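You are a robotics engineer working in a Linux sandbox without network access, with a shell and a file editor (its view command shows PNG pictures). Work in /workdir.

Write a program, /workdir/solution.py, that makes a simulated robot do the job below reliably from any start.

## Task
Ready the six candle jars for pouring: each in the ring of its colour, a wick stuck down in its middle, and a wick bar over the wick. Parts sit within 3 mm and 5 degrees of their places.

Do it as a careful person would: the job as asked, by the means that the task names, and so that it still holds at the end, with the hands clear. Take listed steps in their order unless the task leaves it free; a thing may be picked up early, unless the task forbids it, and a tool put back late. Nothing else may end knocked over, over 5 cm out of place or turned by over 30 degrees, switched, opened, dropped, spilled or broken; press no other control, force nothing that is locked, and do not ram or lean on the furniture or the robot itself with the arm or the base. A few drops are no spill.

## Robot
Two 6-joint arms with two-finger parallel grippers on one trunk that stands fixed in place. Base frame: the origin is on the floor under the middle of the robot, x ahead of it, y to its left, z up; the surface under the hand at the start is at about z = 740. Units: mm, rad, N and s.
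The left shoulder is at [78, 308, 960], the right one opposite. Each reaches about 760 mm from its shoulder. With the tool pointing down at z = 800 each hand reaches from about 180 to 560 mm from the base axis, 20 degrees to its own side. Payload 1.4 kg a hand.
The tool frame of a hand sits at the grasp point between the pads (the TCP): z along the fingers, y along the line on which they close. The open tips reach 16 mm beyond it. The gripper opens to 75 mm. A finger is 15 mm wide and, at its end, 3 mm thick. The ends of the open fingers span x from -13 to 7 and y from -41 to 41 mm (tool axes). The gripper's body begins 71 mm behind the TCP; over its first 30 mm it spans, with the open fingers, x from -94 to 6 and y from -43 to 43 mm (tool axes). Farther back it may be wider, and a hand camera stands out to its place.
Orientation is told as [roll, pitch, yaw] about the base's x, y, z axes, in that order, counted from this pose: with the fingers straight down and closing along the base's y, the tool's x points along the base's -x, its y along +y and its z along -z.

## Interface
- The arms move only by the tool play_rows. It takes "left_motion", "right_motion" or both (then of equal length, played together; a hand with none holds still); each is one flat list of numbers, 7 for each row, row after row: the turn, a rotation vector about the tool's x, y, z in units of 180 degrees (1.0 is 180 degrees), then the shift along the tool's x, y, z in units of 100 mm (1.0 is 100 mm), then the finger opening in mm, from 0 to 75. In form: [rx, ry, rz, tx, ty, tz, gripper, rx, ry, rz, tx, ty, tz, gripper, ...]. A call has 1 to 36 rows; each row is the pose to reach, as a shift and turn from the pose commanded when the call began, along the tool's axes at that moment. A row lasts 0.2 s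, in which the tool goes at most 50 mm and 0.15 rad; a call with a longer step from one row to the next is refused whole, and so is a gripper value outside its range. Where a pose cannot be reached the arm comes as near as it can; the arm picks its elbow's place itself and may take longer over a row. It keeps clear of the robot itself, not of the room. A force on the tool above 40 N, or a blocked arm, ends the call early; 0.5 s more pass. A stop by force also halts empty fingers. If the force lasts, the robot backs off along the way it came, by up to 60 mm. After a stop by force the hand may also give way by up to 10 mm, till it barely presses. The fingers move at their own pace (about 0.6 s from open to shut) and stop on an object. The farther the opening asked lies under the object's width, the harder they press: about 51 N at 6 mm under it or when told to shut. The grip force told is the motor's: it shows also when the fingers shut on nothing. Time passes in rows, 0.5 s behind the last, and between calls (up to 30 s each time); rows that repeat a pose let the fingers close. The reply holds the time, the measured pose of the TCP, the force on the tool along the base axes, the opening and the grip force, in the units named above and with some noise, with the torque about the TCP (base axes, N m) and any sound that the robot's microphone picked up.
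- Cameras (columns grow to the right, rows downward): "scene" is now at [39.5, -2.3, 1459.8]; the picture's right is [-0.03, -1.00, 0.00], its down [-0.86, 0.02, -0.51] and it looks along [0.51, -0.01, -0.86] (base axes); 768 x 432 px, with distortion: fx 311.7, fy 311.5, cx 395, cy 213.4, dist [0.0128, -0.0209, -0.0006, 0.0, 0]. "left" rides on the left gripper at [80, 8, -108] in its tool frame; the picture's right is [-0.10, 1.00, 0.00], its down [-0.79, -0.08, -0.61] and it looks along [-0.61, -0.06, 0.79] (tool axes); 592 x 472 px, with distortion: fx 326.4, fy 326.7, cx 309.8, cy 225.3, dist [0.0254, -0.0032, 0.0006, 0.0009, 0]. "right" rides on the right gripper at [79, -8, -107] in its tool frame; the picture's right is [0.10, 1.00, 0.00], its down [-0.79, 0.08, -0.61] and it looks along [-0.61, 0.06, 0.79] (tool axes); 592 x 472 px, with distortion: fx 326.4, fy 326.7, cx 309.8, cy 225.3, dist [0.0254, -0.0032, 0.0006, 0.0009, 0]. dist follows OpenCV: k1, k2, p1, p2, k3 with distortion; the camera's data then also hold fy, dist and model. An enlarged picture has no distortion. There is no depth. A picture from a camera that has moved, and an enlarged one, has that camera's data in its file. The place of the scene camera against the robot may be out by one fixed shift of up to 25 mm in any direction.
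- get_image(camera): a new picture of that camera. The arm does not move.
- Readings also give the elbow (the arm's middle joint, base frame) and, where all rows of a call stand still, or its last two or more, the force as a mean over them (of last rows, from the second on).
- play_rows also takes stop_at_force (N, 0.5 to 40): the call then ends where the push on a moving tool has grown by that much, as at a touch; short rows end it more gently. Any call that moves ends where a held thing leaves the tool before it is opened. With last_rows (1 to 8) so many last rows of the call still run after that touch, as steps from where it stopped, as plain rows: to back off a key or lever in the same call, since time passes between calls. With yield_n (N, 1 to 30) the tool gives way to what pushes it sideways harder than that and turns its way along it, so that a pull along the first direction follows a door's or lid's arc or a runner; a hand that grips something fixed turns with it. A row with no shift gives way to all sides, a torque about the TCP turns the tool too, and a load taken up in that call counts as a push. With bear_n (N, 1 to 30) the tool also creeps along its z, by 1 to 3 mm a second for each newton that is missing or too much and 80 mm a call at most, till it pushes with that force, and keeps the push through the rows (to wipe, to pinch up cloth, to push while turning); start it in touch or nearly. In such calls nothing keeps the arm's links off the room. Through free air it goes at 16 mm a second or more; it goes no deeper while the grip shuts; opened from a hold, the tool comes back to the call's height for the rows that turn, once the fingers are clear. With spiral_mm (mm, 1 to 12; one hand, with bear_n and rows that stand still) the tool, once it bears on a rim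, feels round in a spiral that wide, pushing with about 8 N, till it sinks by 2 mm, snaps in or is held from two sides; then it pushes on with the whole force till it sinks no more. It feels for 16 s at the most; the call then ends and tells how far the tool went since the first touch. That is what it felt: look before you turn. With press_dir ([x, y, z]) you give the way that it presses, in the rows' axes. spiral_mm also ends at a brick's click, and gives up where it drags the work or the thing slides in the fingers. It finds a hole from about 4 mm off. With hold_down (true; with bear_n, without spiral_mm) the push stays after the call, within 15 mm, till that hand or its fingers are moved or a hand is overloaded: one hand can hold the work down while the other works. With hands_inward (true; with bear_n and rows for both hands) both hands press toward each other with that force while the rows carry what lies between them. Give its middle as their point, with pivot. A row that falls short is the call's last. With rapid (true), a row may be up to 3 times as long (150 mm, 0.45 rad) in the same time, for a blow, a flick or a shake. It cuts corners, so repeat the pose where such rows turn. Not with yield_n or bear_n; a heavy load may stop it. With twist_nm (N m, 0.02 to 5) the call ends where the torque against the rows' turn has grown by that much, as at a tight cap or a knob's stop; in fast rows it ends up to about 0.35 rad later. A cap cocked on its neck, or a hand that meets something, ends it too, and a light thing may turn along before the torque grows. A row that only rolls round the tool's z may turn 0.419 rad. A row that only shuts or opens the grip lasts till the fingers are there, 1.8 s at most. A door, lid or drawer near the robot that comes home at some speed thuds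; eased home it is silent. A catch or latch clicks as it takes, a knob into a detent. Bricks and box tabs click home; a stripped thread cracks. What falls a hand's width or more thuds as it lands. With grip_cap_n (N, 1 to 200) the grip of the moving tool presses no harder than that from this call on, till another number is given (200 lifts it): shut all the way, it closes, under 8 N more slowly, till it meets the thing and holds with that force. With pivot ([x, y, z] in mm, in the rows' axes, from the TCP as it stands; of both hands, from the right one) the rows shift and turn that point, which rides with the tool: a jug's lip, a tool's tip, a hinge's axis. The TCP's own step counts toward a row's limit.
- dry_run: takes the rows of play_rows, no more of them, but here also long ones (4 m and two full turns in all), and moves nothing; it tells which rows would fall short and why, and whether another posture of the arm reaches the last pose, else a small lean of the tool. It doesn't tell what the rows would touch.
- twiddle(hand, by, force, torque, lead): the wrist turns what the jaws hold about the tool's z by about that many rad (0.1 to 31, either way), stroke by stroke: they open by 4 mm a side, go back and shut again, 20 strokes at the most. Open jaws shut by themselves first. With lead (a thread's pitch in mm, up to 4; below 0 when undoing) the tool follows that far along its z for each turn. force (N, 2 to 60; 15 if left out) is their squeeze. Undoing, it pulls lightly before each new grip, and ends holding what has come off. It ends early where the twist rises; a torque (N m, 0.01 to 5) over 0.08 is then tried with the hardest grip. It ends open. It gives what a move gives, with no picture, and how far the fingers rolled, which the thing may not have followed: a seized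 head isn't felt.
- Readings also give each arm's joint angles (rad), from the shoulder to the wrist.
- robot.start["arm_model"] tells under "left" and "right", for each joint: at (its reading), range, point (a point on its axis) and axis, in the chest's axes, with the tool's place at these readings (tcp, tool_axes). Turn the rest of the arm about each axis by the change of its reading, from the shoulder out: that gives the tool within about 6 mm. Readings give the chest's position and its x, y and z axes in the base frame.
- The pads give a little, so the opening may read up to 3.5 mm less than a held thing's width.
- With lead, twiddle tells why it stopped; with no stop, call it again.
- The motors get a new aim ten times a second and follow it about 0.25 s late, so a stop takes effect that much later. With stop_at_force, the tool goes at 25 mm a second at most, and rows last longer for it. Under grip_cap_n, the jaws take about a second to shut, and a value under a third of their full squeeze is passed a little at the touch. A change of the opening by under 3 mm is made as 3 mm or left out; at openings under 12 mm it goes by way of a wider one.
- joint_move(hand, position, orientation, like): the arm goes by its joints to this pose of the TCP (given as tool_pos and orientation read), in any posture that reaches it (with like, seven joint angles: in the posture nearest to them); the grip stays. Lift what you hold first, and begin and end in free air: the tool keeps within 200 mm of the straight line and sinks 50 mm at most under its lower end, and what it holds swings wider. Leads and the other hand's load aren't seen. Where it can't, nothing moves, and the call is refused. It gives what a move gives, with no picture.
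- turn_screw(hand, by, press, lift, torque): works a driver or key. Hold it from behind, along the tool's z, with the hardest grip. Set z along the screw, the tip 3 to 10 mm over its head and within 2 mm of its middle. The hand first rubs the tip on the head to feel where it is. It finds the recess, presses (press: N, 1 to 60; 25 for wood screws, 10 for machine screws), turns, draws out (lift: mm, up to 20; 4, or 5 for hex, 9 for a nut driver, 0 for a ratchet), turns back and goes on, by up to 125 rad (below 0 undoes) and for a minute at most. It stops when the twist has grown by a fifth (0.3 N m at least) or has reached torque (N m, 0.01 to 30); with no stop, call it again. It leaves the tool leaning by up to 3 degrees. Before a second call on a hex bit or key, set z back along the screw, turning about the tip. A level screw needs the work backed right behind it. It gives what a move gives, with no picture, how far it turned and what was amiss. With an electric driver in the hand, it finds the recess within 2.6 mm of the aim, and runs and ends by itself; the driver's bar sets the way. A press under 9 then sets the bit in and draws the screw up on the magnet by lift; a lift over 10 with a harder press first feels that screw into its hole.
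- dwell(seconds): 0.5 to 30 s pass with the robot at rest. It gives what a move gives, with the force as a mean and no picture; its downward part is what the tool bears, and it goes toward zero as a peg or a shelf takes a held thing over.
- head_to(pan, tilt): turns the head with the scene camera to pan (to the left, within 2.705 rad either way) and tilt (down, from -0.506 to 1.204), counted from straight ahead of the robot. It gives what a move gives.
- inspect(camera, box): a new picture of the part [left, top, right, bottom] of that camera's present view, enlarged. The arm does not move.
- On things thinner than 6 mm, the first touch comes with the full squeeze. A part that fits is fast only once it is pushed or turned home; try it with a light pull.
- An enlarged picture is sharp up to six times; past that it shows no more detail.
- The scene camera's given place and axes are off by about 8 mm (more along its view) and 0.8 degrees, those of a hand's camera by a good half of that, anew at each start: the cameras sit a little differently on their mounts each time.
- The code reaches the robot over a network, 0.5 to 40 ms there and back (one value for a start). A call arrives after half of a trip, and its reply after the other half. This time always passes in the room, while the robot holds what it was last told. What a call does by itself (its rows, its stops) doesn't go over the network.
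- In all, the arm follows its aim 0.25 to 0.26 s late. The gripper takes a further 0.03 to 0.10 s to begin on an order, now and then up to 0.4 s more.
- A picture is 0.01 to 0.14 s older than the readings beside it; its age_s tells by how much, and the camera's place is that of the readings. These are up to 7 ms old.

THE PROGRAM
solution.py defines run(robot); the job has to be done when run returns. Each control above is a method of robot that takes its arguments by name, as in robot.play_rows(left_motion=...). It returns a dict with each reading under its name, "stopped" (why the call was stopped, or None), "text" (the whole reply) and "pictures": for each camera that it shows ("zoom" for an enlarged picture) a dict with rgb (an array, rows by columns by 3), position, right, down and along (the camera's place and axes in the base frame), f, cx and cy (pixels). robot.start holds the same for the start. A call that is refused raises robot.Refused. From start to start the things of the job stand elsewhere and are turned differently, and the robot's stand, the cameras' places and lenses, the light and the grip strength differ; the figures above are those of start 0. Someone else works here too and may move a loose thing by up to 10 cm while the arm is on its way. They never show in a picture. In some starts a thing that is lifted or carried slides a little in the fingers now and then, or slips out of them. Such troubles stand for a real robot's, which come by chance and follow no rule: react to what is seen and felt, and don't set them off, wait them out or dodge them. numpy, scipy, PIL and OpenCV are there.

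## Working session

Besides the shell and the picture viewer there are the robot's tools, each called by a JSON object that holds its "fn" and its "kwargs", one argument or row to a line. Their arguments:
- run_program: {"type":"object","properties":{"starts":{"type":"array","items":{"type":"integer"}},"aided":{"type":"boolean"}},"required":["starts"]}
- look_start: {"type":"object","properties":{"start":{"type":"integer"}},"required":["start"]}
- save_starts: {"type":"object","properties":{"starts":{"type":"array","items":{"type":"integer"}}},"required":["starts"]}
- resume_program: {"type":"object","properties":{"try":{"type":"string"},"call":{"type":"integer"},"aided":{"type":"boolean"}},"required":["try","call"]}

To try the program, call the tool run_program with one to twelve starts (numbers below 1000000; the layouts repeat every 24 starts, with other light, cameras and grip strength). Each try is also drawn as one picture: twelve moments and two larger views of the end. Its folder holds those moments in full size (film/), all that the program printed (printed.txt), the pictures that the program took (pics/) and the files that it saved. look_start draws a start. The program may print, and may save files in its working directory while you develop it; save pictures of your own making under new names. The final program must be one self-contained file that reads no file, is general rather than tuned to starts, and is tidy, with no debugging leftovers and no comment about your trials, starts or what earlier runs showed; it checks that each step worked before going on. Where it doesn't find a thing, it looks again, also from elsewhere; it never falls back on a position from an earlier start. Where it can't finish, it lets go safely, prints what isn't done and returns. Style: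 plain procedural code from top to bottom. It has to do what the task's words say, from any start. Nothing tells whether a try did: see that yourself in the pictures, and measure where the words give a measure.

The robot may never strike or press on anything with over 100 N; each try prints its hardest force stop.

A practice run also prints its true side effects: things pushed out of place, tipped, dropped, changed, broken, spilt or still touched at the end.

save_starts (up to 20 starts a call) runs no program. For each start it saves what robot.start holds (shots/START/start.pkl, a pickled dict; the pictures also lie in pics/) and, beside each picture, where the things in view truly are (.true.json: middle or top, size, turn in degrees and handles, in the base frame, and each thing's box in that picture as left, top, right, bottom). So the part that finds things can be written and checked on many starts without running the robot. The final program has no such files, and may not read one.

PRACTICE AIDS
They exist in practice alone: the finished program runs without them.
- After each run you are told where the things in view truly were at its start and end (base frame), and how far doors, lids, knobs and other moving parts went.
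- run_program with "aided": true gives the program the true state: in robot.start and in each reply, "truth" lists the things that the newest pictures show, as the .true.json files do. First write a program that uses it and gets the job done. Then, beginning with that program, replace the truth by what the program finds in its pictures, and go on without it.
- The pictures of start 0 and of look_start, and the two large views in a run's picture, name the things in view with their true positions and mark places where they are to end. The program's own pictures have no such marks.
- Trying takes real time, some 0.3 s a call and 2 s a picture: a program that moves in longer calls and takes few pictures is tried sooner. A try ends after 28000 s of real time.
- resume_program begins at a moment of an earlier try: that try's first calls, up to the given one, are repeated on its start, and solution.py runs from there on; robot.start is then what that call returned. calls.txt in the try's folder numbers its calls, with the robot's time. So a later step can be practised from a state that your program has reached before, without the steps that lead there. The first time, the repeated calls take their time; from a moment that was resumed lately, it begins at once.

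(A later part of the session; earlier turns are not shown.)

```bash
cd /workdir && cat src/g_hands.py
```

```text
# ---------------------------------------------------------------- picking up and setting down
# While a part is held, arm.hold is its pose in the tool's axes. The pads centre what they hold, so
# held parts show by how much the fingers lie beside where the calibration has them: arm.aside.

WEIGHT = {"jar": 1.0, "wick": 0.0, "bar": 0.1}
GRIP_RANGE = {"jar": (51.0, 61.0), "wick": (0.8, 6.0), "bar": (12.5, 20.0)}
PRESS, PRESS_TRIES, DRIFT_ALLOWED, PLUNGE_ALLOWED = 8.0, 5, 0.4, 9.0
MISFIT_ACCEPTED = {"jar": 0.9, "wick": 0.65, "bar": 0.65}


def travel(scene, arm, goal, load=None):
    """Takes the hand, with the thing that it holds, to a posture in free air."""
    points = apply(arm.hold, part_skin(load.kind)) if load else np.zeros((0, 3))
    follow(arm, [[q] for q in route(arm, goal, obstacles(scene, load), points)])


def park(scene, arm):
    if np.abs(arm.q - parked(arm)).max() > 0.1:
        travel(scene, arm, parked(arm))
        synchronise(arm)


def slide(arm, tool, pace=0.5, free=True):
    follow(arm, [straight(arm, tool_pose(arm), tool)], pace, free)


def rise(arm, height):
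    slide(arm, shifted(tool_pose(arm), height * EZ), free=False)


def held_pose(arm):
    return tool_pose(arm) @ arm.hold


def holds(arm, kind):
    return GRIP_RANGE[kind][0] < arm.width < GRIP_RANGE[kind][1]


def check_grip(arm, kind):
    if not holds(arm, kind):
        raise Trouble("the fingers do not hold the %s" % kind)


def hover_over(scene, stance):
    """Takes the open hand to a stance's height above it, and gives the view from there."""
    stance.arm.grip = stance.opening
    travel(scene, stance.arm, nearest_joints(stance.arm, shifted(stance.tool, stance.lift * EZ)))
    return look(stance.arm)


def see_again(scene, view, thing):
    """Where a view from the hand shows a thing that is about to be taken."""
    if thing.ring is not None:
        seen = see_seated(scene, view, thing.kind, thing.ring, thing.pose)
        if seen is None:
            thing.good = None
            raise Trouble("the %s is not seen at its ring" % thing.kind)
        return seen
    seen = recognise(scene, view, thing.kind, thing.pose, 0.12, 0.7)
    note("pick", view, thing.kind, thing.pose, seen and seen.pose, seen and seen.support)  # DEV
    if seen is None:
        scene.misses.append(thing.pose)
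        raise Trouble("the %s is not where it was" % thing.kind)
    return seen.pose


def reach_for(scene, thing, stance):
    """Brings the open fingers round a thing, and moves the stance to where the thing is found."""
    arm, kind = stance.arm, thing.kind
    seen = see_again(scene, hover_over(scene, stance), thing)
    change, thing.pose = upright(seen) @ inv(upright(thing.pose)), seen
    stance.tool, stance.part = change @ stance.tool, change @ stance.part
    slide(arm, shifted(stance.tool, 7 * EZ))
    aim(arm, TCP, stance.tool[:3, 3], 1.0)
    sink(arm, TCP, stance.tool[2, 3])
    miss = tool_pose(arm)[:3, 3] - stance.tool[:3, 3]
    note("reached", None, miss)  # DEV
    if miss[2] > 3:
        sink(arm, TCP, stance.tool[2, 3])
    if tool_pose(arm)[2, 3] > stance.tool[2, 3] + 5:
        raise Trouble("the fingers do not get down to the %s" % kind)


def take(scene, thing, stance):
    """Grips a thing. The pads centre it and turn it their way, but leave its swing between them as it is."""
    arm = stance.arm
    reach_for(scene, thing, stance)
    set_grip(arm, 0)
    check_grip(arm, thing.kind)
    planned = inv(stance.tool) @ stance.part
    arm.hold = nudged(planned, step_to(planned, inv(tool_pose(arm)) @ stance.part) * [1, 0, 1, 0, 1, 0])
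    note("grip", None, thing.kind, arm.hold[:3, 3], arm.width)  # DEV
    arm.load = WEIGHT[thing.kind]
    for other in stack(scene, thing.ring) if thing.ring is not None else ():
        other.stuck = False
    thing.ring = thing.good = None


def turn_bar(scene, thing, stance):
    """Turns a lying bar: open fingers close on it and open again, shut ones push its end round."""
    arm = stance.arm
    reach_for(scene, thing, stance)
    thing.pose = stance.part
    if stance.opening:
        set_grip(arm, 0)
        note("pinch", None, stance.arm.width)  # DEV
        let_go(arm, arm.width + 15, stance.lift)
    else:
        slide(arm, shifted(stance.tool, stance.stroke), 0.2)
        note("swung", None, tool_pose(arm)[:3, 3] - stance.tool[:3, 3] - stance.stroke)  # DEV
        rise(arm, stance.lift)


def let_go(arm, opening, lift):
    set_grip(arm, min(opening, OPEN))
    arm.hold, arm.load = None, 0.0
    rise(arm, lift)


def see_load(arm, kind, inside=None):
    """Takes a picture and corrects the hold by it; the part may have slid and swung between the pads.

    A bar may be seen end-on and a wick may be hidden inside a jar; then the grip alone shows that they are held.
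    """
    check_grip(arm, kind)
    view = look(arm)
    T, hidden = view.tool @ arm.hold, inside and jar_wall(view, inside.pose)
    swing = np.r_[np.cross(view.tool[:3, 1], view.tool[:3, :3] @ arm.hold[:3, 3]), view.tool[:3, 1]]
    fits = []
    for slip, sway in ((0.2, 0.2),) if inside else ((2.5, 1.5), (6.0, 6.0)):
        spread = np.c_[leeway((slip, 1.2, slip), (0.7 * DEG, 0, 0.7 * DEG), view.tool[:3, :3]), swing * sway * DEG]
        fits.append(fit(view, kind, T, spread, hidden))
        note("held", view, kind, T, fits[-1].pose, fits[-1].support, fits[-1].count)  # DEV
    seen = fits[-1] if fits[-1].support > fits[0].support + 0.07 else fits[0]
    if seen.support > 0.45:
        arm.hold = inv(view.tool) @ seen.pose
        if kind != "bar":
            arm.aside += 0.4 * (apply(arm.hold, GRIP_HEIGHT[kind] * EZ)[1] - arm.aside)
    elif kind != "bar" and not inside:
        raise Trouble("the %s is not seen in the hand" % kind)
    view.masked |= cover(view, [apply(view.tool @ arm.hold, piece) for piece in PIECES[kind]])
    return view


def goal_for(scene, view, kind, ring):
    goal = see_goal(scene, view, kind, ring)
    if goal is None:
        raise Trouble("the jar is not seen in its ring")
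    return goal[:3, 3]


def bring(arm, stance, place, pace=0.5):
    """Takes the held part straight to a place, turned as planned."""
    slide(arm, pose(place, stance.part[:3, :3]) @ inv(arm.hold), pace)


def carry_over(scene, thing, stance, aside=0.0):
    part = shifted(stance.part, stance.lift * EZ + aside)
    travel(scene, stance.arm, nearest_joints(stance.arm, part @ inv(stance.arm.hold)), thing)


def lower(arm, goal, depth, tolerance):
    """Lowers the held part's foot through goal and on by depth, and gives how far above goal it ends."""
    foot = arm.hold[:3, 3]
    miss = aim(arm, foot, goal, tolerance)
    note("aimed", None, miss, held_pose(arm)[:3, 3] - goal)  # DEV
    sink(arm, foot, goal[2] - depth)
    note("sunk", None, held_pose(arm)[:3, 3] - goal, lean(held_pose(arm)) / DEG)  # DEV
    return held_pose(arm)[2, 3] - goal[2]


def set_down(scene, thing, stance):
    """Sets the held thing down on the table or the card."""
    arm = stance.arm
    carry_over(scene, thing, stance)
    bring(arm, stance, stance.part[:3, 3] + 8 * EZ)
    lower(arm, stance.part[:3, 3], 1.5, 2.0)
    thing.pose = stance.part
    let_go(arm, RELEASE_OPENING[thing.kind], stance.lift)


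def place_jar(scene, stance, ring, aside):
    arm = stance.arm
    goal = goal_for(scene, see_load(arm, "jar"), "jar", ring)
    for _ in range(3):
        bring(arm, stance, goal + (POCKET_DEPTH + 8) * EZ)
        goal = goal_for(scene, see_load(arm, "jar"), "jar", ring) + aside
        lower(arm, goal + (POCKET_DEPTH - 2) * EZ, 2.0, 0.6)
        glide(arm, arm.hold[:3, 3], goal - 1.5 * EZ)
        note("down", None, held_pose(arm)[:3, 3] - goal, lean(held_pose(arm)) / DEG)  # DEV
        if held_pose(arm)[2, 3] < goal[2] + POCKET_DEPTH / 2:
            return
    raise Trouble("the jar does not go into its ring")


def place_wick(scene, stance, ring):
    arm = stance.arm
    goal = goal_for(scene, see_load(arm, "wick"), "wick", ring)
    bring(arm, stance, goal + 8 * EZ)
    goal = goal_for(scene, see_load(arm, "wick", seated(scene, "jar", ring)), "wick", ring)
    lower(arm, goal, 1.0, 0.5)
    for _ in range(3):
        if np.linalg.norm(held_pose(arm)[:2, 3] - goal[:2]) > 1.0:
            glide(arm, arm.hold[:3, 3], goal + 6 * EZ)
            lower(arm, goal, 1.0, 0.5)
    return (held_pose(arm)[:3, 3] - goal) * [1, 1, 0]


def slot_offset(stance):
    """How far the middle of the slot lies beside that of the underside, for a bar that is held rolled."""
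    return BAR_HEIGHT / 2 * (stance.part[:3, 2] * [1, 1, 0])


def see_wick(scene, view, ring):
    """Corrects a seated wick's place by a view from the hand, and gives what was measured."""
    seen, wick = measure(scene, view, "wick", ring), seated(scene, "wick", ring)
    if seen is None:
        wick.good = None
        raise Trouble("the wick is not seen in its jar")
    wick.pose = seen.pose
    return seen


def thread_bar(scene, stance, ring):
    """Brings the bar's slot down over the wick's tip."""
    arm, slot = stance.arm, slot_offset(stance)
    wick = see_wick(scene, see_load(arm, "bar"), ring)
    seated(scene, "wick", ring).stuck = False
    tip = apply(wick.shown, WICK_HEIGHT * EZ)
    goal = apply(wick.goal, (SEAT_HEIGHT["bar"] - SEAT_HEIGHT["wick"]) * EZ)
    bring(arm, stance, tip - slot + 7 * EZ)
    lower(arm, tip - slot / 2, 5.0, 0.7)
    bring(arm, stance, goal - slot + 10 * EZ, 0.25)
    if held_pose(arm)[2, 3] > goal[2] + 20:
        raise Trouble("the bar does not go over the wick")


def land_bar(scene, stance, ring):
    """Sets the threaded bar on the jar's rim; held rolled, it touches with its lower edge first."""
    goal = goal_for(scene, see_load(stance.arm, "bar"), "bar", ring)
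    touch = BAR_HALF[1] * np.sin(lean(stance.part))
    lower(stance.arm, goal - slot_offset(stance) + (touch + 2.5) * EZ, 2.5, 0.6)


def check_seat(scene, view, thing):
    """Settles by a view from the hand whether a part sits well, sits amiss, or is not at its seat at all."""
    seen = measure(scene, view, thing.kind, thing.ring) or measure(scene, view, thing.kind, thing.ring, STRAY_LEEWAY)
    thing.looks += 1
    if seen is None:
        if thing.looks >= MOST_LOOKS:
            scene.misses.append(thing.pose)
            lost = KINDS[KINDS.index(thing.kind):]
            scene.things = [other for other in scene.things if other.ring != thing.ring or other.kind not in lost]
        raise Trouble("the %s is not seen at its place" % thing.kind)
    note("CHECK", None, thing.kind, thing.ring, seen.misfit, lean(seen.pose) / DEG)  # DEV
    tries = scene.tries[thing.kind, thing.ring]
    caught = thing.kind == "jar" and lean(seen.pose) > CAUGHT and tries < 4 and len(stack(scene, thing.ring)) == 1
    accepted = np.clip(MISFIT_ACCEPTED[thing.kind] + 0.1 * (tries - 1), 0.65, 0.9)
    thing.pose, thing.good = seen.pose, seen.misfit < accepted and not caught


def place(scene, thing, stance, ring, threaded):
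    """Seats the held thing and looks whether it sits well. A bar may be on its wick already."""
    arm, kind, off = stance.arm, thing.kind, 0.0
    if threaded:
        bring(arm, stance, held_pose(arm)[:3, 3] + 9 * EZ, 0.25)
    elif kind == "bar":
        carry_over(scene, thing, stance, -20 * np.sign(stance.part[0, 1]) * stance.part[:3, 1])
        thread_bar(scene, stance, ring)
    else:
        carry_over(scene, thing, stance)
    if kind == "jar":
        place_jar(scene, stance, ring, np.clip(20 * thing.pose[:3, 2], -0.8, 0.8) * [1, 1, 0])
    elif kind == "wick":
        off = place_wick(scene, stance, ring)
    else:
        land_bar(scene, stance, ring)
    thing.pose = shifted(seat(scene, kind, ring), goal_shift(scene, kind, ring) + off)
    thing.ring, thing.good, thing.looks = ring, None, 0
    scene.tries[kind, ring] += 1
    let_go(arm, stance.opening, stance.lift)
    check_seat(scene, look(arm), thing)


def pinch_place(scene, arm, ring):
    """Where the fingertips are against a jar, by the hand's camera."""
    view = look(arm)
    jar = see_seated(scene, view, "jar", ring, seated(scene, "jar", ring).pose, STEADY_LEEWAY)
    if jar is None:
        raise Trouble("the jar is not seen in its ring")
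    return apply(inv(jar), apply(view.tool, PINCH))


def press_once(scene, wick, stance):
    """Pinches a standing wick's end and presses it down; tells whether it was pressed hard and straight enough.

    The glue lets go if the wick is tilted by half a degree, so the fingers open while they still bear on it.
    """
    arm, pinch_point = stance.arm, PINCH + [0, stance.arm.aside, 0]
    slide(arm, shifted(stance.tool, 6 * EZ))
    seen = see_wick(scene, look(arm), wick.ring)
    goal = apply((seen.shown + seen.goal) / 2, PINCH_HEIGHT * EZ)
    miss = aim(arm, pinch_point, goal, 0.45, 0.2 * DEG)
    sink(arm, pinch_point, goal[2])
    play(arm, [arm.q + arm.bias] * 2)
    start = pinch_place(scene, arm, wick.ring)
    q0 = arm.q.copy()  # DEV
    set_grip(arm, 0)
    check_grip(arm, "wick")
    q1, f0, roll, off = arm.q.copy(), arm.force[2], tool_pose(arm)[2, 1] / DEG, apply(tool_pose(arm), pinch_point) - goal  # DEV
    bear_down(arm, PINCH - PINCH_HEIGHT * tool_pose(arm)[2, :3], PRESS)
    drift, felt = pinch_place(scene, arm, wick.ring) - start, arm.force[2]
    held, q2 = apply(tool_pose(arm), PINCH), arm.q.copy()  # DEV
    arm.grip = stance.opening
    play(arm, np.linspace(arm.command, arm.q + arm.bias, 3)[1:])
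    plunge = goal[2] - apply(tool_pose(arm), PINCH)[2]
    note("PRESSED", None, wick.ring, PRESS, f0, felt, drift @ upright(seated(scene, "jar", wick.ring).pose)[:3, :3].T @ rz(heading(-stance.tool[:3, 0])), roll, miss, off, apply(tool_pose(arm), PINCH) - held, np.arccos(-stance.tool[2, 2]) / DEG, elbow_bend(q0) / DEG, (q1 - q0) * 1e3, (q2 - q1) * 1e3, plunge)  # DEV
    on_bar = plunge > PLUNGE_ALLOWED and seated(scene, "bar", wick.ring)
    return felt > 0.6 * PRESS and np.linalg.norm(drift[:2]) < DRIFT_ALLOWED and not on_bar


def press_wick(scene, wick):
    """Sticks a seated wick down, and looks whether it and its bar still sit well."""
    stance = press_stance(scene, wick)
    scene.tries["press", wick.ring] += 1
    if stance is None:
        raise Trouble("no hand can press the wick of ring %d" % (wick.ring + 1))
    arm = stance.arm
    for other in scene.arms:
        if other is not arm:
            park(scene, other)
    scene.setbacks.append(stance.tool)
    arm.grip = stance.opening
    travel(scene, arm, nearest_joints(arm, shifted(stance.tool, stance.lift * EZ)))
    try:
        wick.stuck = any(press_once(scene, wick, stance) for _ in range(PRESS_TRIES))
    finally:
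        if arm.grip < stance.opening:
            set_grip(arm, stance.opening)
        slide(arm, shifted(stance.tool, stance.lift * EZ))
    if wick.stuck:
        scene.setbacks.pop()
        scene.tries["press", wick.ring] = 0
    view = look(arm)
    for thing in stack(scene, wick.ring)[1:]:
        thing.looks, thing.good = 0, None
        check_seat(scene, view, thing)
```

```bash
cd /workdir && cat src/a_geom.py src/b_shapes.py src/c_vision.py
```

```text
"""Ready six candle jars: jars into their rings, wicks into the jars, bars over the wicks.

Units are mm, rad and N. A pose is a 4 x 4 matrix. The world is the robot's base frame, tied to
the ring board: both arms and the scene camera are calibrated against its rings.
"""
from collections import Counter
from functools import lru_cache
from itertools import combinations, product
from types import SimpleNamespace

import cv2
import numpy as np
from scipy.optimize import least_squares
from scipy.spatial import ConvexHull
from scipy.spatial.transform import Rotation

# ---------------------------------------------------------------- geometry

DEG = np.pi / 180
EZ = np.array([0.0, 0.0, 1.0])


def rx(a):
    c, s = np.cos(a), np.sin(a)
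    return np.array([[1, 0, 0], [0, c, -s], [0, s, c]])


def ry(a):
    c, s = np.cos(a), np.sin(a)
    return np.array([[c, 0, s], [0, 1, 0], [-s, 0, c]])


def rz(a):
    c, s = np.cos(a), np.sin(a)
    return np.array([[c, -s, 0], [s, c, 0], [0, 0, 1]])


def rot(vector):
    return cv2.Rodrigues(np.asarray(vector, float))[0]


def rotvec(R):
    return Rotation.from_matrix(R).as_rotvec()


def pose(p=(0, 0, 0), R=np.eye(3)):
    T = np.eye(4)
    T[:3, :3], T[:3, 3] = R, p
    return T


def inv(T):
    return pose(-T[:3, :3].T @ T[:3, 3], T[:3, :3].T)


def apply(T, points):
    return np.asarray(points) @ T[:3, :3].T + T[:3, 3]


def nudged(T, step):
    """T shifted by step[:3] and turned about its own origin by step[3:], both in outer axes."""
    return pose(T[:3, 3] + step[:3], rot(step[3:]) @ T[:3, :3])


def shifted(T, shift):
    return pose(T[:3, 3] + shift, T[:3, :3])


def step_to(A, B):
    """The step for which nudged(A, step) is B."""
    return np.r_[B[:3, 3] - A[:3, 3], rotvec(B[:3, :3] @ A[:3, :3].T)]


def unit(v):
    return v / (np.linalg.norm(v, axis=-1, keepdims=True) + 1e-12)


def wrap(angle, period=2 * np.pi):
    return (angle + period / 2) % period - period / 2


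def heading(v):
    return np.arctan2(v[1], v[0])


def lean(T):
    """Angle between a thing's own z and the vertical."""
    return np.arccos(np.clip(T[2, 2], -1, 1))


def upright(T):
    return pose(T[:3, 3], rz(heading(T[:3, 0])))


# ---------------------------------------------------------------- the arm's kinematics
# Joints: yaw, shoulder, elbow, wrist pitch, wrist swing, roll. With all at 0 the tool points down.

SIDE = {"left": 1, "right": -1}
DOWN = np.diag([-1.0, 1.0, -1.0])
UPPER_ARM, FOREARM, WRIST = 264.0, np.array([245.0, 0, 60]), 74.0
TO_TCP = np.array([-44, 0, -166.3])
STRAIGHT = -np.arctan2(FOREARM[0], FOREARM[2])
Q_MIN = np.array([-2.5, -1.5, STRAIGHT + 0.12, -3.05, -1.48, -2.01])
Q_MAX = np.array([2.5, 2.0, 1.42, -0.07, 1.48, 2.01])


def shoulder(hand):
    return np.array([60.0, 300.0 * SIDE[hand], 960.0])


def chain(hand, q):
    """The tool's pose, and a point on and the direction of each joint's axis."""
    R0 = rz(q[0])
    R1 = R0 @ ry(q[1])
    R2 = R1 @ ry(q[2])
    R3 = R2 @ ry(q[3])
    R4 = R3 @ rx(q[4])
    R5 = R4 @ rz(q[5])
    points = np.cumsum([shoulder(hand), 20 * R0[:, 0], UPPER_ARM * R1[:, 2], R2 @ FOREARM,
                        -WRIST * R3[:, 2], np.zeros(3)], axis=0)
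    axes = np.array([EZ, R0[:, 1], R0[:, 1], R0[:, 1], R3[:, 0], R4[:, 2]])
    return pose(points[5] + R5 @ TO_TCP, R5 @ DOWN), points, axes


def forward(hand, q):
    return chain(hand, q)[0]


def inverse(hand, T):
    """Joint angles for a tool pose; out of reach, the elbow comes out straight."""
    R = T[:3, :3] @ DOWN
    w = T[:3, 3] - R @ TO_TCP - shoulder(hand)
    yaw = heading(w)
    M = rz(-yaw) @ R
    pitch = np.arctan2(M[0, 2], M[2, 2])
    r = np.hypot(w[0], w[1]) - 20 + WRIST * np.sin(pitch)
    z = w[2] + WRIST * np.cos(pitch)
    fore = np.linalg.norm(FOREARM)
    bend = np.arccos(np.clip((r * r + z * z - UPPER_ARM ** 2 - fore ** 2) / (2 * UPPER_ARM * fore), -1, 1))
    lift = np.arctan2(r, z) - np.arctan2(fore * np.sin(bend), UPPER_ARM + fore * np.cos(bend))
    elbow = bend + STRAIGHT
    return np.array([yaw, lift, elbow, pitch - lift - elbow, -np.arcsin(np.clip(M[1, 2], -1, 1)),
                     np.arctan2(M[1, 0], M[1, 1])])


def elbow_bend(q):
    return q[..., 2] - STRAIGHT


def within_limits(q, margin=0.0):
    return bool(np.all(q > Q_MIN + margin) and np.all(q < Q_MAX - margin))


def tool_axes(yaw, tilt, roll=0.0):
    """Fingers tilted from straight down toward the heading yaw, the camera on the low side."""
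    return rz(yaw) @ rx(roll) @ ry(-tilt) @ DOWN


def gravity_torque(hand, q):
    """What the arm's own weight loads each joint with, in N m."""
    T, points, axes = chain(hand, q)
    centres = np.vstack([(points[1:4] + points[2:5]) / 2, points[4], apply(T, [-40, 0, -100])])
    mass = np.array([1.47, 0.98, 0.47, 0.4, 0.6])
    carried = np.arange(1, 6) >= np.arange(6)[:, None]
    lever = ((centres - points[:, None]) * (mass * carried)[..., None]).sum(1)
    return -9.81e-3 * (axes[:, 0] * lever[:, 1] - axes[:, 1] * lever[:, 0])


# ---------------------------------------------------------------- shapes
# A part's origin is the middle of its underside, the board's and the card's the middle of its top.

TABLE = 740.0
BOARD_HALF, BOARD_TOP = np.array([95.0, 140.0]), 760.0
CARD_HALF, CARD_TOP = np.array([95.0, 55.0]), 745.0
RINGS = np.array([[x, y, 0] for x in (46.0, -46.0) for y in (92.0, 0.0, -92.0)])
RING_OUTER, POCKET_RADIUS, POCKET_DEPTH = 37.0, 29.0, 8.0
JAR_RADIUS, JAR_BORE, JAR_HEIGHT, JAR_FLOOR = 28.0, 25.0, 60.0, 6.0
TAB_RADIUS, TAB_HEIGHT, WICK_RADIUS, WICK_HEIGHT = 10.0, 1.9, 1.4, 88.0
BAR_HALF, BAR_HEIGHT, BOSS_HALF, BOSS_HEIGHT = np.array([38.0, 8.5]), 14.0, np.array([22.0, 8.5]), 4.0
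SLOT_HALF = np.array([8.0, 3.5])
JAR_FLANK, JAR_FOOT = (26.9, 27.8), 26.0


def circle(radius, z, count):
    a = (np.arange(count) + 0.5) * 2 * np.pi / count
    return np.c_[radius * np.cos(a), radius * np.sin(a), np.full(count, z)]


def prism(radius, low, high, count=16):
    return np.vstack([circle(radius, low, count), circle(radius, high, count)])


def block(half, low, high):
    return np.array([[x * half[0], y * half[1], z] for x in (-1, 1) for y in (-1, 1) for z in (low, high)])


# The corners of each shape's convex pieces.
PIECES = {
    "jar": [prism(JAR_RADIUS, 0, JAR_HEIGHT, 24)],
    "wick": [prism(TAB_RADIUS, 0, TAB_HEIGHT, 12), prism(WICK_RADIUS, 0, WICK_HEIGHT, 4)],
    "bar": [block(BAR_HALF, BOSS_HEIGHT, BAR_HEIGHT), block(BOSS_HALF, 0, BOSS_HEIGHT)],
}


def hand_pieces(hand, width):
    """Both fingers, the gripper's body, its motor, the camera's stalk and the camera, in tool axes."""
    profile = [(6, 16, 2.5), (-3, 15, 2.5), (6, 0, 5), (-18, 0, 5), (6, -64, 26), (-60, -44, 12), (-80, -64, 12)]
    fingers = [np.array([[x, side * (width / 2 + t), z] for x, z, thick in profile for t in (0, thick)])
               for side in (-1, 1)]
    y = 8 * SIDE[hand]
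    camera = np.array([[x, y + t, z] for x, z in ((100, -124), (86, -106), (66, -120), (84, -138)) for t in (-14, 14)])
    return fingers + [block((50, 43), -95, -58) + [-44, 0, 0], prism(30, -190, -93, 8) + [-44, 0, 0],
                      block((45, 10), -132, -116) + [30, y, 0], camera]


def skin(pieces, spacing):
    """Points all over the faces of convex pieces."""
    points = []
    for corners in pieces:
        for a, b, c in corners[ConvexHull(corners).simplices]:
            count = int(max(np.linalg.norm([b - a, c - a, c - b], axis=1)) / spacing) + 1
            i, j = np.triu_indices(count + 1)
            points.append(a + np.outer(count - j, b - a) / count + np.outer(i, c - a) / count)
    points = np.vstack(list(pieces) + points)
    return points[np.unique(np.round(points / spacing), axis=0, return_index=True)[1]]


@lru_cache(None)
def part_skin(kind):
    return skin(PIECES[kind], 5.0)


@lru_cache(None)
def hand_skin(hand, width):
    """Points on the fingers, and on the rest of the hand."""
    pieces = hand_pieces(hand, width)
    return skin(pieces[:2], 4.0), skin(pieces[2:], 6.0)


def round_edge(radius, z, up, outward, eye, count):
    """Points and tangents of the circle between a flat face (up: +-1) and a round one (outward: +-1)."""
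    points, radial = circle(radius, z, count), circle(1, 0, count)
    view = unit(eye - points)
    seen = (up * view[:, 2] > 0.03) | ((outward > 0) & ((radial * view).sum(1) > 0.1))
    return points[seen], np.cross(EZ, radial)[seen]


def straight_edge(a, b, spacing=3.0):
    count = max(3, int(np.linalg.norm(b - a) / spacing))
    return a + np.outer((np.arange(count) + 1) / (count + 1), b - a), np.tile(unit(b - a), (count, 1))


def flanks(radii, low, high, eye, spacing=3.0):
    """The two lines along which a round body stands out against its background."""
    spread = np.arccos(min(1.0, radii[1] / np.hypot(eye[0], eye[1])))
    sides = [rz(heading(eye) + side * spread)[:, 0] for side in (-1, 1)]
    return [straight_edge(radii[0] * side + low * EZ, radii[1] * side + high * EZ, spacing) for side in sides]


def block_edges(half, low, high, eye, top_only=False):
    corners = block(half, low, high)
    facing = [[eye[k] < corners[0, k] - 3, eye[k] > corners[7, k] + 3] for k in range(3)]
    edges = []
    for i in range(8):
        bits = (i >> 2, i >> 1 & 1, i & 1)
        for k in range(3):
            if not bits[k] and any(facing[m][bits[m]] for m in range(3) if m != k):
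                if not top_only or (bits[2] and facing[2][1]):
                    edges.append(straight_edge(corners[i], corners[i + (4 >> k)], min(3.0, half[0] / 3)))
    return edges


def outline(kind, eye):
    """Points and tangents of the edges that a shape shows to an eye, all in the shape's own axes."""
    if kind == "jar":
        edges = [round_edge(JAR_RADIUS, JAR_HEIGHT, 1, 1, eye, 48), round_edge(JAR_BORE, JAR_HEIGHT, 1, -1, eye, 48),
                 round_edge(JAR_FOOT, 0, -1, 1, eye, 36)] + flanks(JAR_FLANK, 0, JAR_HEIGHT, eye)
    elif kind == "wick":
        edges = [round_edge(TAB_RADIUS, TAB_HEIGHT, 1, 1, eye, 32), round_edge(TAB_RADIUS, 0, -1, 1, eye, 24)]
        edges += flanks((WICK_RADIUS, WICK_RADIUS), 10, WICK_HEIGHT - 2, eye)
    elif kind == "wick end":
        edges = flanks((WICK_RADIUS, WICK_RADIUS), WICK_HEIGHT - 22, WICK_HEIGHT - 2, eye, 1.5)
    elif kind == "bar":
        edges = block_edges(BAR_HALF, BOSS_HEIGHT, BAR_HEIGHT, eye) + block_edges(SLOT_HALF, 0, BAR_HEIGHT, eye, True)
    elif kind == "card":
        edges = block_edges(CARD_HALF, TABLE - CARD_TOP, 0, eye, True)
    elif kind == "ring":
        edges = [round_edge(RING_OUTER, 0, 1, -1, eye, 48), round_edge(POCKET_RADIUS, 0, 1, -1, eye, 48)]
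    else:
        rings = [(middle, outline("ring", eye - middle)) for middle in RINGS]
        edges = [(points[::2] + middle, tangents[::2]) for middle, (points, tangents) in rings]
    return np.vstack([e[0] for e in edges]), np.vstack([e[1] for e in edges])


# Obstacles are upright columns. Their footprint is what lies within thickness of the line that runs
# round a rectangle at the distance radius: a box, a disc or a ring.

def column(T, top, half=(0, 0), thickness=0.0, radius=0.0):
    return [T[0, 3], T[1, 3], heading(T[:3, 0]), half[0], half[1], thickness, radius, top]


def plan_distances(columns, points):
    """Seen from above, how far each point (across) is from each column (down)."""
    x, y, yaw, half_x, half_y, thickness, radius, _ = np.array(columns).T[..., None]
    dx, dy, c, s = points[:, 0] - x, points[:, 1] - y, np.cos(yaw), np.sin(yaw)
    u, v = np.maximum(np.abs(c * dx + s * dy) - half_x, 0), np.maximum(np.abs(c * dy - s * dx) - half_y, 0)
    return np.maximum(np.abs(np.sqrt(u * u + v * v) - radius) - thickness, 0)


def clearance(columns, points, enough=20.0):
    """The least distance of these points from the columns, up to enough."""
    columns, centre = np.array(columns), points.mean(0)
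    spread = np.linalg.norm(points[:, :2] - centre[:2], axis=1).max()
    near = plan_distances(columns, centre[None])[:, 0] < spread + enough
    near &= columns[:, -1] > points[:, 2].min() - enough
    if not near.any():
        return enough
    columns = columns[near]
    points = points[points[:, 2] < columns[:, -1].max() + enough]
    above = np.maximum(points[:, 2] - columns[:, -1:], 0)
    return min(enough, np.sqrt(np.min(plan_distances(columns, points) ** 2 + above ** 2)))


def columns_of(kind, T):
    """A part as obstacles."""
    z = T[2, 3]
    if kind == "jar" and lean(T) < 5 * DEG:
        return [column(T, z + JAR_HEIGHT, thickness=(JAR_RADIUS - JAR_BORE) / 2, radius=(JAR_RADIUS + JAR_BORE) / 2)]
    if kind == "wick" and lean(T) < 5 * DEG:
        return [column(T, z + TAB_HEIGHT, thickness=TAB_RADIUS), column(T, z + WICK_HEIGHT, thickness=WICK_RADIUS)]
    corners = apply(T, np.vstack(PIECES[kind]))
    centre, size, turn = cv2.minAreaRect(corners[:, :2].astype(np.float32))
    return [column(pose([*centre, 0], rz(turn * DEG)), corners[:, 2].max(), np.array(size) / 2)]

# ---------------------------------------------------------------- pictures and edge fitting

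def make_view(picture):
    """A picture with its camera, and its edges as double-angle vectors of at most unit length."""
    axes = Rotation.from_matrix(np.array([picture[k] for k in ("right", "down", "along")], float).T).as_matrix()
    rgb = cv2.GaussianBlur(np.asarray(picture["rgb"], np.float32), (0, 0), 0.7)
    gx, gy = (cv2.Scharr(rgb, -1, dx, 1 - dx) / 32 for dx in (1, 0))
    edges = np.dstack([(gx * gx - gy * gy).sum(2), 2 * (gx * gy).sum(2)])
    power = np.hypot(edges[..., 0], edges[..., 1])
    noise = 6 * np.median(power) + 4
    edges /= (cv2.dilate(power, np.ones((3, 3))) + noise)[..., None]
    return SimpleNamespace(
        given=pose(picture["position"], axes), camera=pose(picture["position"], axes), rgb=rgb, edges=edges,
        noise=np.sqrt(noise), masked=np.zeros(power.shape, np.uint8), dist=picture.get("dist"),
        focal=np.array([picture["f"], picture.get("fy") or picture["f"]]), middle=np.array([picture["cx"], picture["cy"]]))


def project(view, points):
    v = (points - view.camera[:3, 3]) @ view.camera[:3, :3]
    n = v[..., :2] / np.maximum(v[..., 2:], 5.0)
    if view.dist is not None:
        k1, k2, p1, p2 = view.dist[:4]
        x, y = np.clip(n[..., 0], -1.5, 1.5), np.clip(n[..., 1], -1.5, 1.5)
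        r2 = x * x + y * y
        n = n * (1 + k1 * r2 + k2 * r2 * r2)[..., None] + np.stack(
            [2 * p1 * x * y + p2 * (r2 + 2 * x * x), p1 * (r2 + 2 * y * y) + 2 * p2 * x * y], -1)
    return n * view.focal + view.middle


def sample(image, pixels):
    """The image at an array of pixel positions; zero outside it."""
    grid = np.asarray(pixels, np.float32)
    values = cv2.remap(image, grid.reshape(-1, grid.shape[-2], 2), None, cv2.INTER_LINEAR)
    return values.reshape(grid.shape[:-1] + image.shape[2:])


def cover(view, pieces, margin=3):
    """Mask of the picture's pixels that these convex pieces cover."""
    mask = np.zeros(view.masked.shape, np.uint8)
    for corners in pieces:
        if ((corners - view.camera[:3, 3]) @ view.camera[:3, 2]).min() > 10:
            hull = cv2.convexHull(np.clip(project(view, corners), -4000, 4000).astype(np.int32))
            cv2.fillConvexPoly(mask, hull, 1)
    return cv2.dilate(mask, np.ones((2 * margin + 1,) * 2, np.uint8))


def visible_outline(view, kind, T, hidden):
    """The outline in the shape's own axes, without what is off the picture or hidden."""
    points, tangents = outline(kind, apply(inv(T), view.camera[:3, 3]))
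    if len(points) == 0:
        return points, tangents
    free = cv2.copyMakeBorder(1 - hidden[4:-4, 4:-4], 4, 4, 4, 4, cv2.BORDER_CONSTANT).astype(np.float32)
    seen = sample(free, project(view, apply(T, points))) > 0.5
    return points[seen], tangents[seen]


def image_outline(view, points, tangents):
    """Pixels and unit normals of an outline."""
    pixels = project(view, points)
    along = unit(project(view, points + 0.3 * tangents) - pixels)
    return pixels, along[..., ::-1] * [1, -1]


def shift_rates(view, points, normals, T, spread):
    """How many pixels each edge point moves across its edge for each column of spread."""
    pixels = project(view, points)
    moves = spread[:3].T[:, None] + np.cross(spread[3:].T[:, None], points - T[:3, 3])
    return (((project(view, points + 1e-3 * moves) - pixels) * normals).sum(-1) * 1e3).T


def search(view, kind, T, spread, hidden):
    """Coarse to fine, the w for which the outline at nudged(T, spread @ w) lies best on edges."""
    rng, size = np.random.default_rng(0), spread.shape[1]
    local, local_tangents = visible_outline(view, kind, T, np.zeros_like(hidden))
    if len(local) < 12:
        return np.zeros(size)
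    keep = rng.permutation(len(local))[:140]
    arms, tangents = local[keep] @ T[:3, :3].T, local_tangents[keep] @ T[:3, :3].T
    rates = shift_rates(view, arms + T[:3, 3], image_outline(view, arms + T[:3, 3], tangents)[1], T, spread)
    metric = rates.T @ rates / len(rates)
    reach = np.sqrt(np.clip(np.linalg.eigvalsh(metric), 0, None))
    blur = 1.0
    while np.prod(np.maximum(1, 2.5 * reach / blur)) > 1500:
        blur *= 1.3
    edges = view.edges * (1 - hidden[..., None])
    w = np.vstack([np.zeros(size), rng.uniform(-2.2, 2.2, (1500, size))])
    while True:
        steps = w @ spread.T
        turns = Rotation.from_rotvec(steps[:, 3:]).as_matrix().transpose(0, 2, 1)
        pixels, n = image_outline(view, arms @ turns + (T[:3, 3] + steps[:, :3])[:, None], tangents @ turns)
        found = sample(cv2.GaussianBlur(edges, (0, 0), blur) * max(1.0, blur / 1.2), pixels)
        score = (found[..., 0] * (n[..., 0] ** 2 - n[..., 1] ** 2) + found[..., 1] * 2 * n[..., 0] * n[..., 1]).mean(1)
        w = w[np.argsort(0.004 * (w * w).sum(1) - score)[:25]]
        if blur < 0.8:
            return w[0]
        jitter = np.linalg.cholesky(np.linalg.inv(4 * np.eye(size) + metric / blur ** 2))
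        w = np.vstack([w, np.repeat(w, 24, axis=0) + rng.normal(0, 0.8, (600, size)) @ jitter.T])
        blur *= 0.65


def edge_offsets(view, pixels, normals, reach):
    """How far along each normal the nearest clear edge lies, in pixels; NaN where there is none."""
    s = np.arange(-reach - 1, reach + 1.01, 0.25)
    line = pixels[:, None] + normals[:, None] * s[:, None]
    colours = sample(view.rgb, line)
    slope = np.linalg.norm(colours[:, 4:] - colours[:, :-4], axis=2)
    s, found = s[2:-2], sample(view.edges, line)[:, 2:-2]
    double = np.c_[normals[:, 0] ** 2 - normals[:, 1] ** 2, 2 * normals[:, 0] * normals[:, 1]]
    aligned = (found * double[:, None]).sum(2) > 0.3
    peak = aligned[:, 2:-2] & (slope[:, 2:-2] >= np.max([slope[:, k:k + len(s) - 4] for k in range(5)], axis=0))
    merit = np.where(peak, np.sqrt(slope[:, 2:-2]) / (1 + (s[2:-2] / reach) ** 2), 0)
    best, rows = merit.argmax(1) + 2, np.arange(len(pixels))
    weight = np.clip(slope - 0.7 * slope[rows, best][:, None], 0, None) * (np.abs(s - s[best][:, None]) < 1.1) + 1e-9
    return np.where(merit.max(1) > 0, (weight * s).sum(1) / weight.sum(1), np.nan)


def fit(view, kind, T, spread, hidden=None):
    """Fits a shape to the picture's edges, near T.

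    The columns of spread are the steps by which it may be off. The result has the pose, the number
    of edge points in view, the share of them that lie on an edge, and the fit's information matrix.
    """
    hidden = view.masked if hidden is None else view.masked | hidden
    w = search(view, kind, T, spread, hidden)
    near = np.clip(0.65 * view.focal[0] / np.linalg.norm((T - view.camera)[:3, 3]), 1.0, 1.6)
    for reach in (3.0, 2.0, 1.5, 1.5, 1.5):
        at = nudged(T, spread @ w)
        local, tangents = visible_outline(view, kind, at, hidden)
        if len(local) < 12:
            return SimpleNamespace(pose=T, count=0, support=0.0, information=np.zeros((6, 6)))
        points = apply(at, local)
        pixels, normals = image_outline(view, points, tangents @ at[:3, :3].T)
        offsets = np.nan_to_num(edge_offsets(view, pixels, normals, reach), nan=99.0)
        weight = (offsets < 9) / (1 + (offsets / (0.4 * reach)) ** 2)
        rates = shift_rates(view, points, normals, at, np.eye(6))
        information = rates.T @ (rates * weight[:, None])
        pull = spread.T @ rates.T @ (weight * offsets) - w
        w = w + np.linalg.solve(spread.T @ information @ spread + np.eye(len(w)), pull)
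    return SimpleNamespace(pose=nudged(T, spread @ w), count=len(local), support=np.mean(np.abs(offsets) < near),
                           information=information)


def leeway(shift, turn=0.0, axes=np.eye(3)):
    """A spread for fit: how far a pose may be off along and about three axes."""
    sizes = np.r_[np.broadcast_to(shift, 3), np.broadcast_to(turn, 3)]
    return (np.kron(np.eye(2), axes) * sizes)[:, sizes > 0]


def scan(view, kind, turns, places):
    """How well a shape's outline lies on the picture's edges, for each of many turns (down) and places (across)."""
    edges, scores = cv2.GaussianBlur(view.edges, (0, 0), 1.2), np.zeros((len(turns), len(places)))
    size = 0.3 * (view.camera[2, 3] - TABLE)
    tiles = np.floor(places[:, 0] / size) * 1000 + np.floor(places[:, 1] / size)
    for tile in np.unique(tiles):
        part = places[tiles == tile]
        for k, R in enumerate(turns):
            T = pose(part.mean(0), R)
            local, tangents = outline(kind, apply(inv(T), view.camera[:3, 3]))
            skip = max(1, len(local) // 50)
            arms = local[::skip] @ R.T
            n = image_outline(view, arms + T[:3, 3], tangents[::skip] @ R.T)[1]
            double = np.c_[n[:, 0] ** 2 - n[:, 1] ** 2, 2 * n[:, 0] * n[:, 1]].ravel() / len(n)
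            found = sample(edges, project(view, part[:, None] + arms))
            scores[k, tiles == tile] = found.reshape(len(part), -1) @ double
    return scores


def grid(low, high, spacing, z):
    x, y = np.meshgrid(np.arange(low[0], high[0], spacing), np.arange(low[1], high[1], spacing))
    return np.c_[x.ravel(), y.ravel(), np.full(x.size, z)]
```

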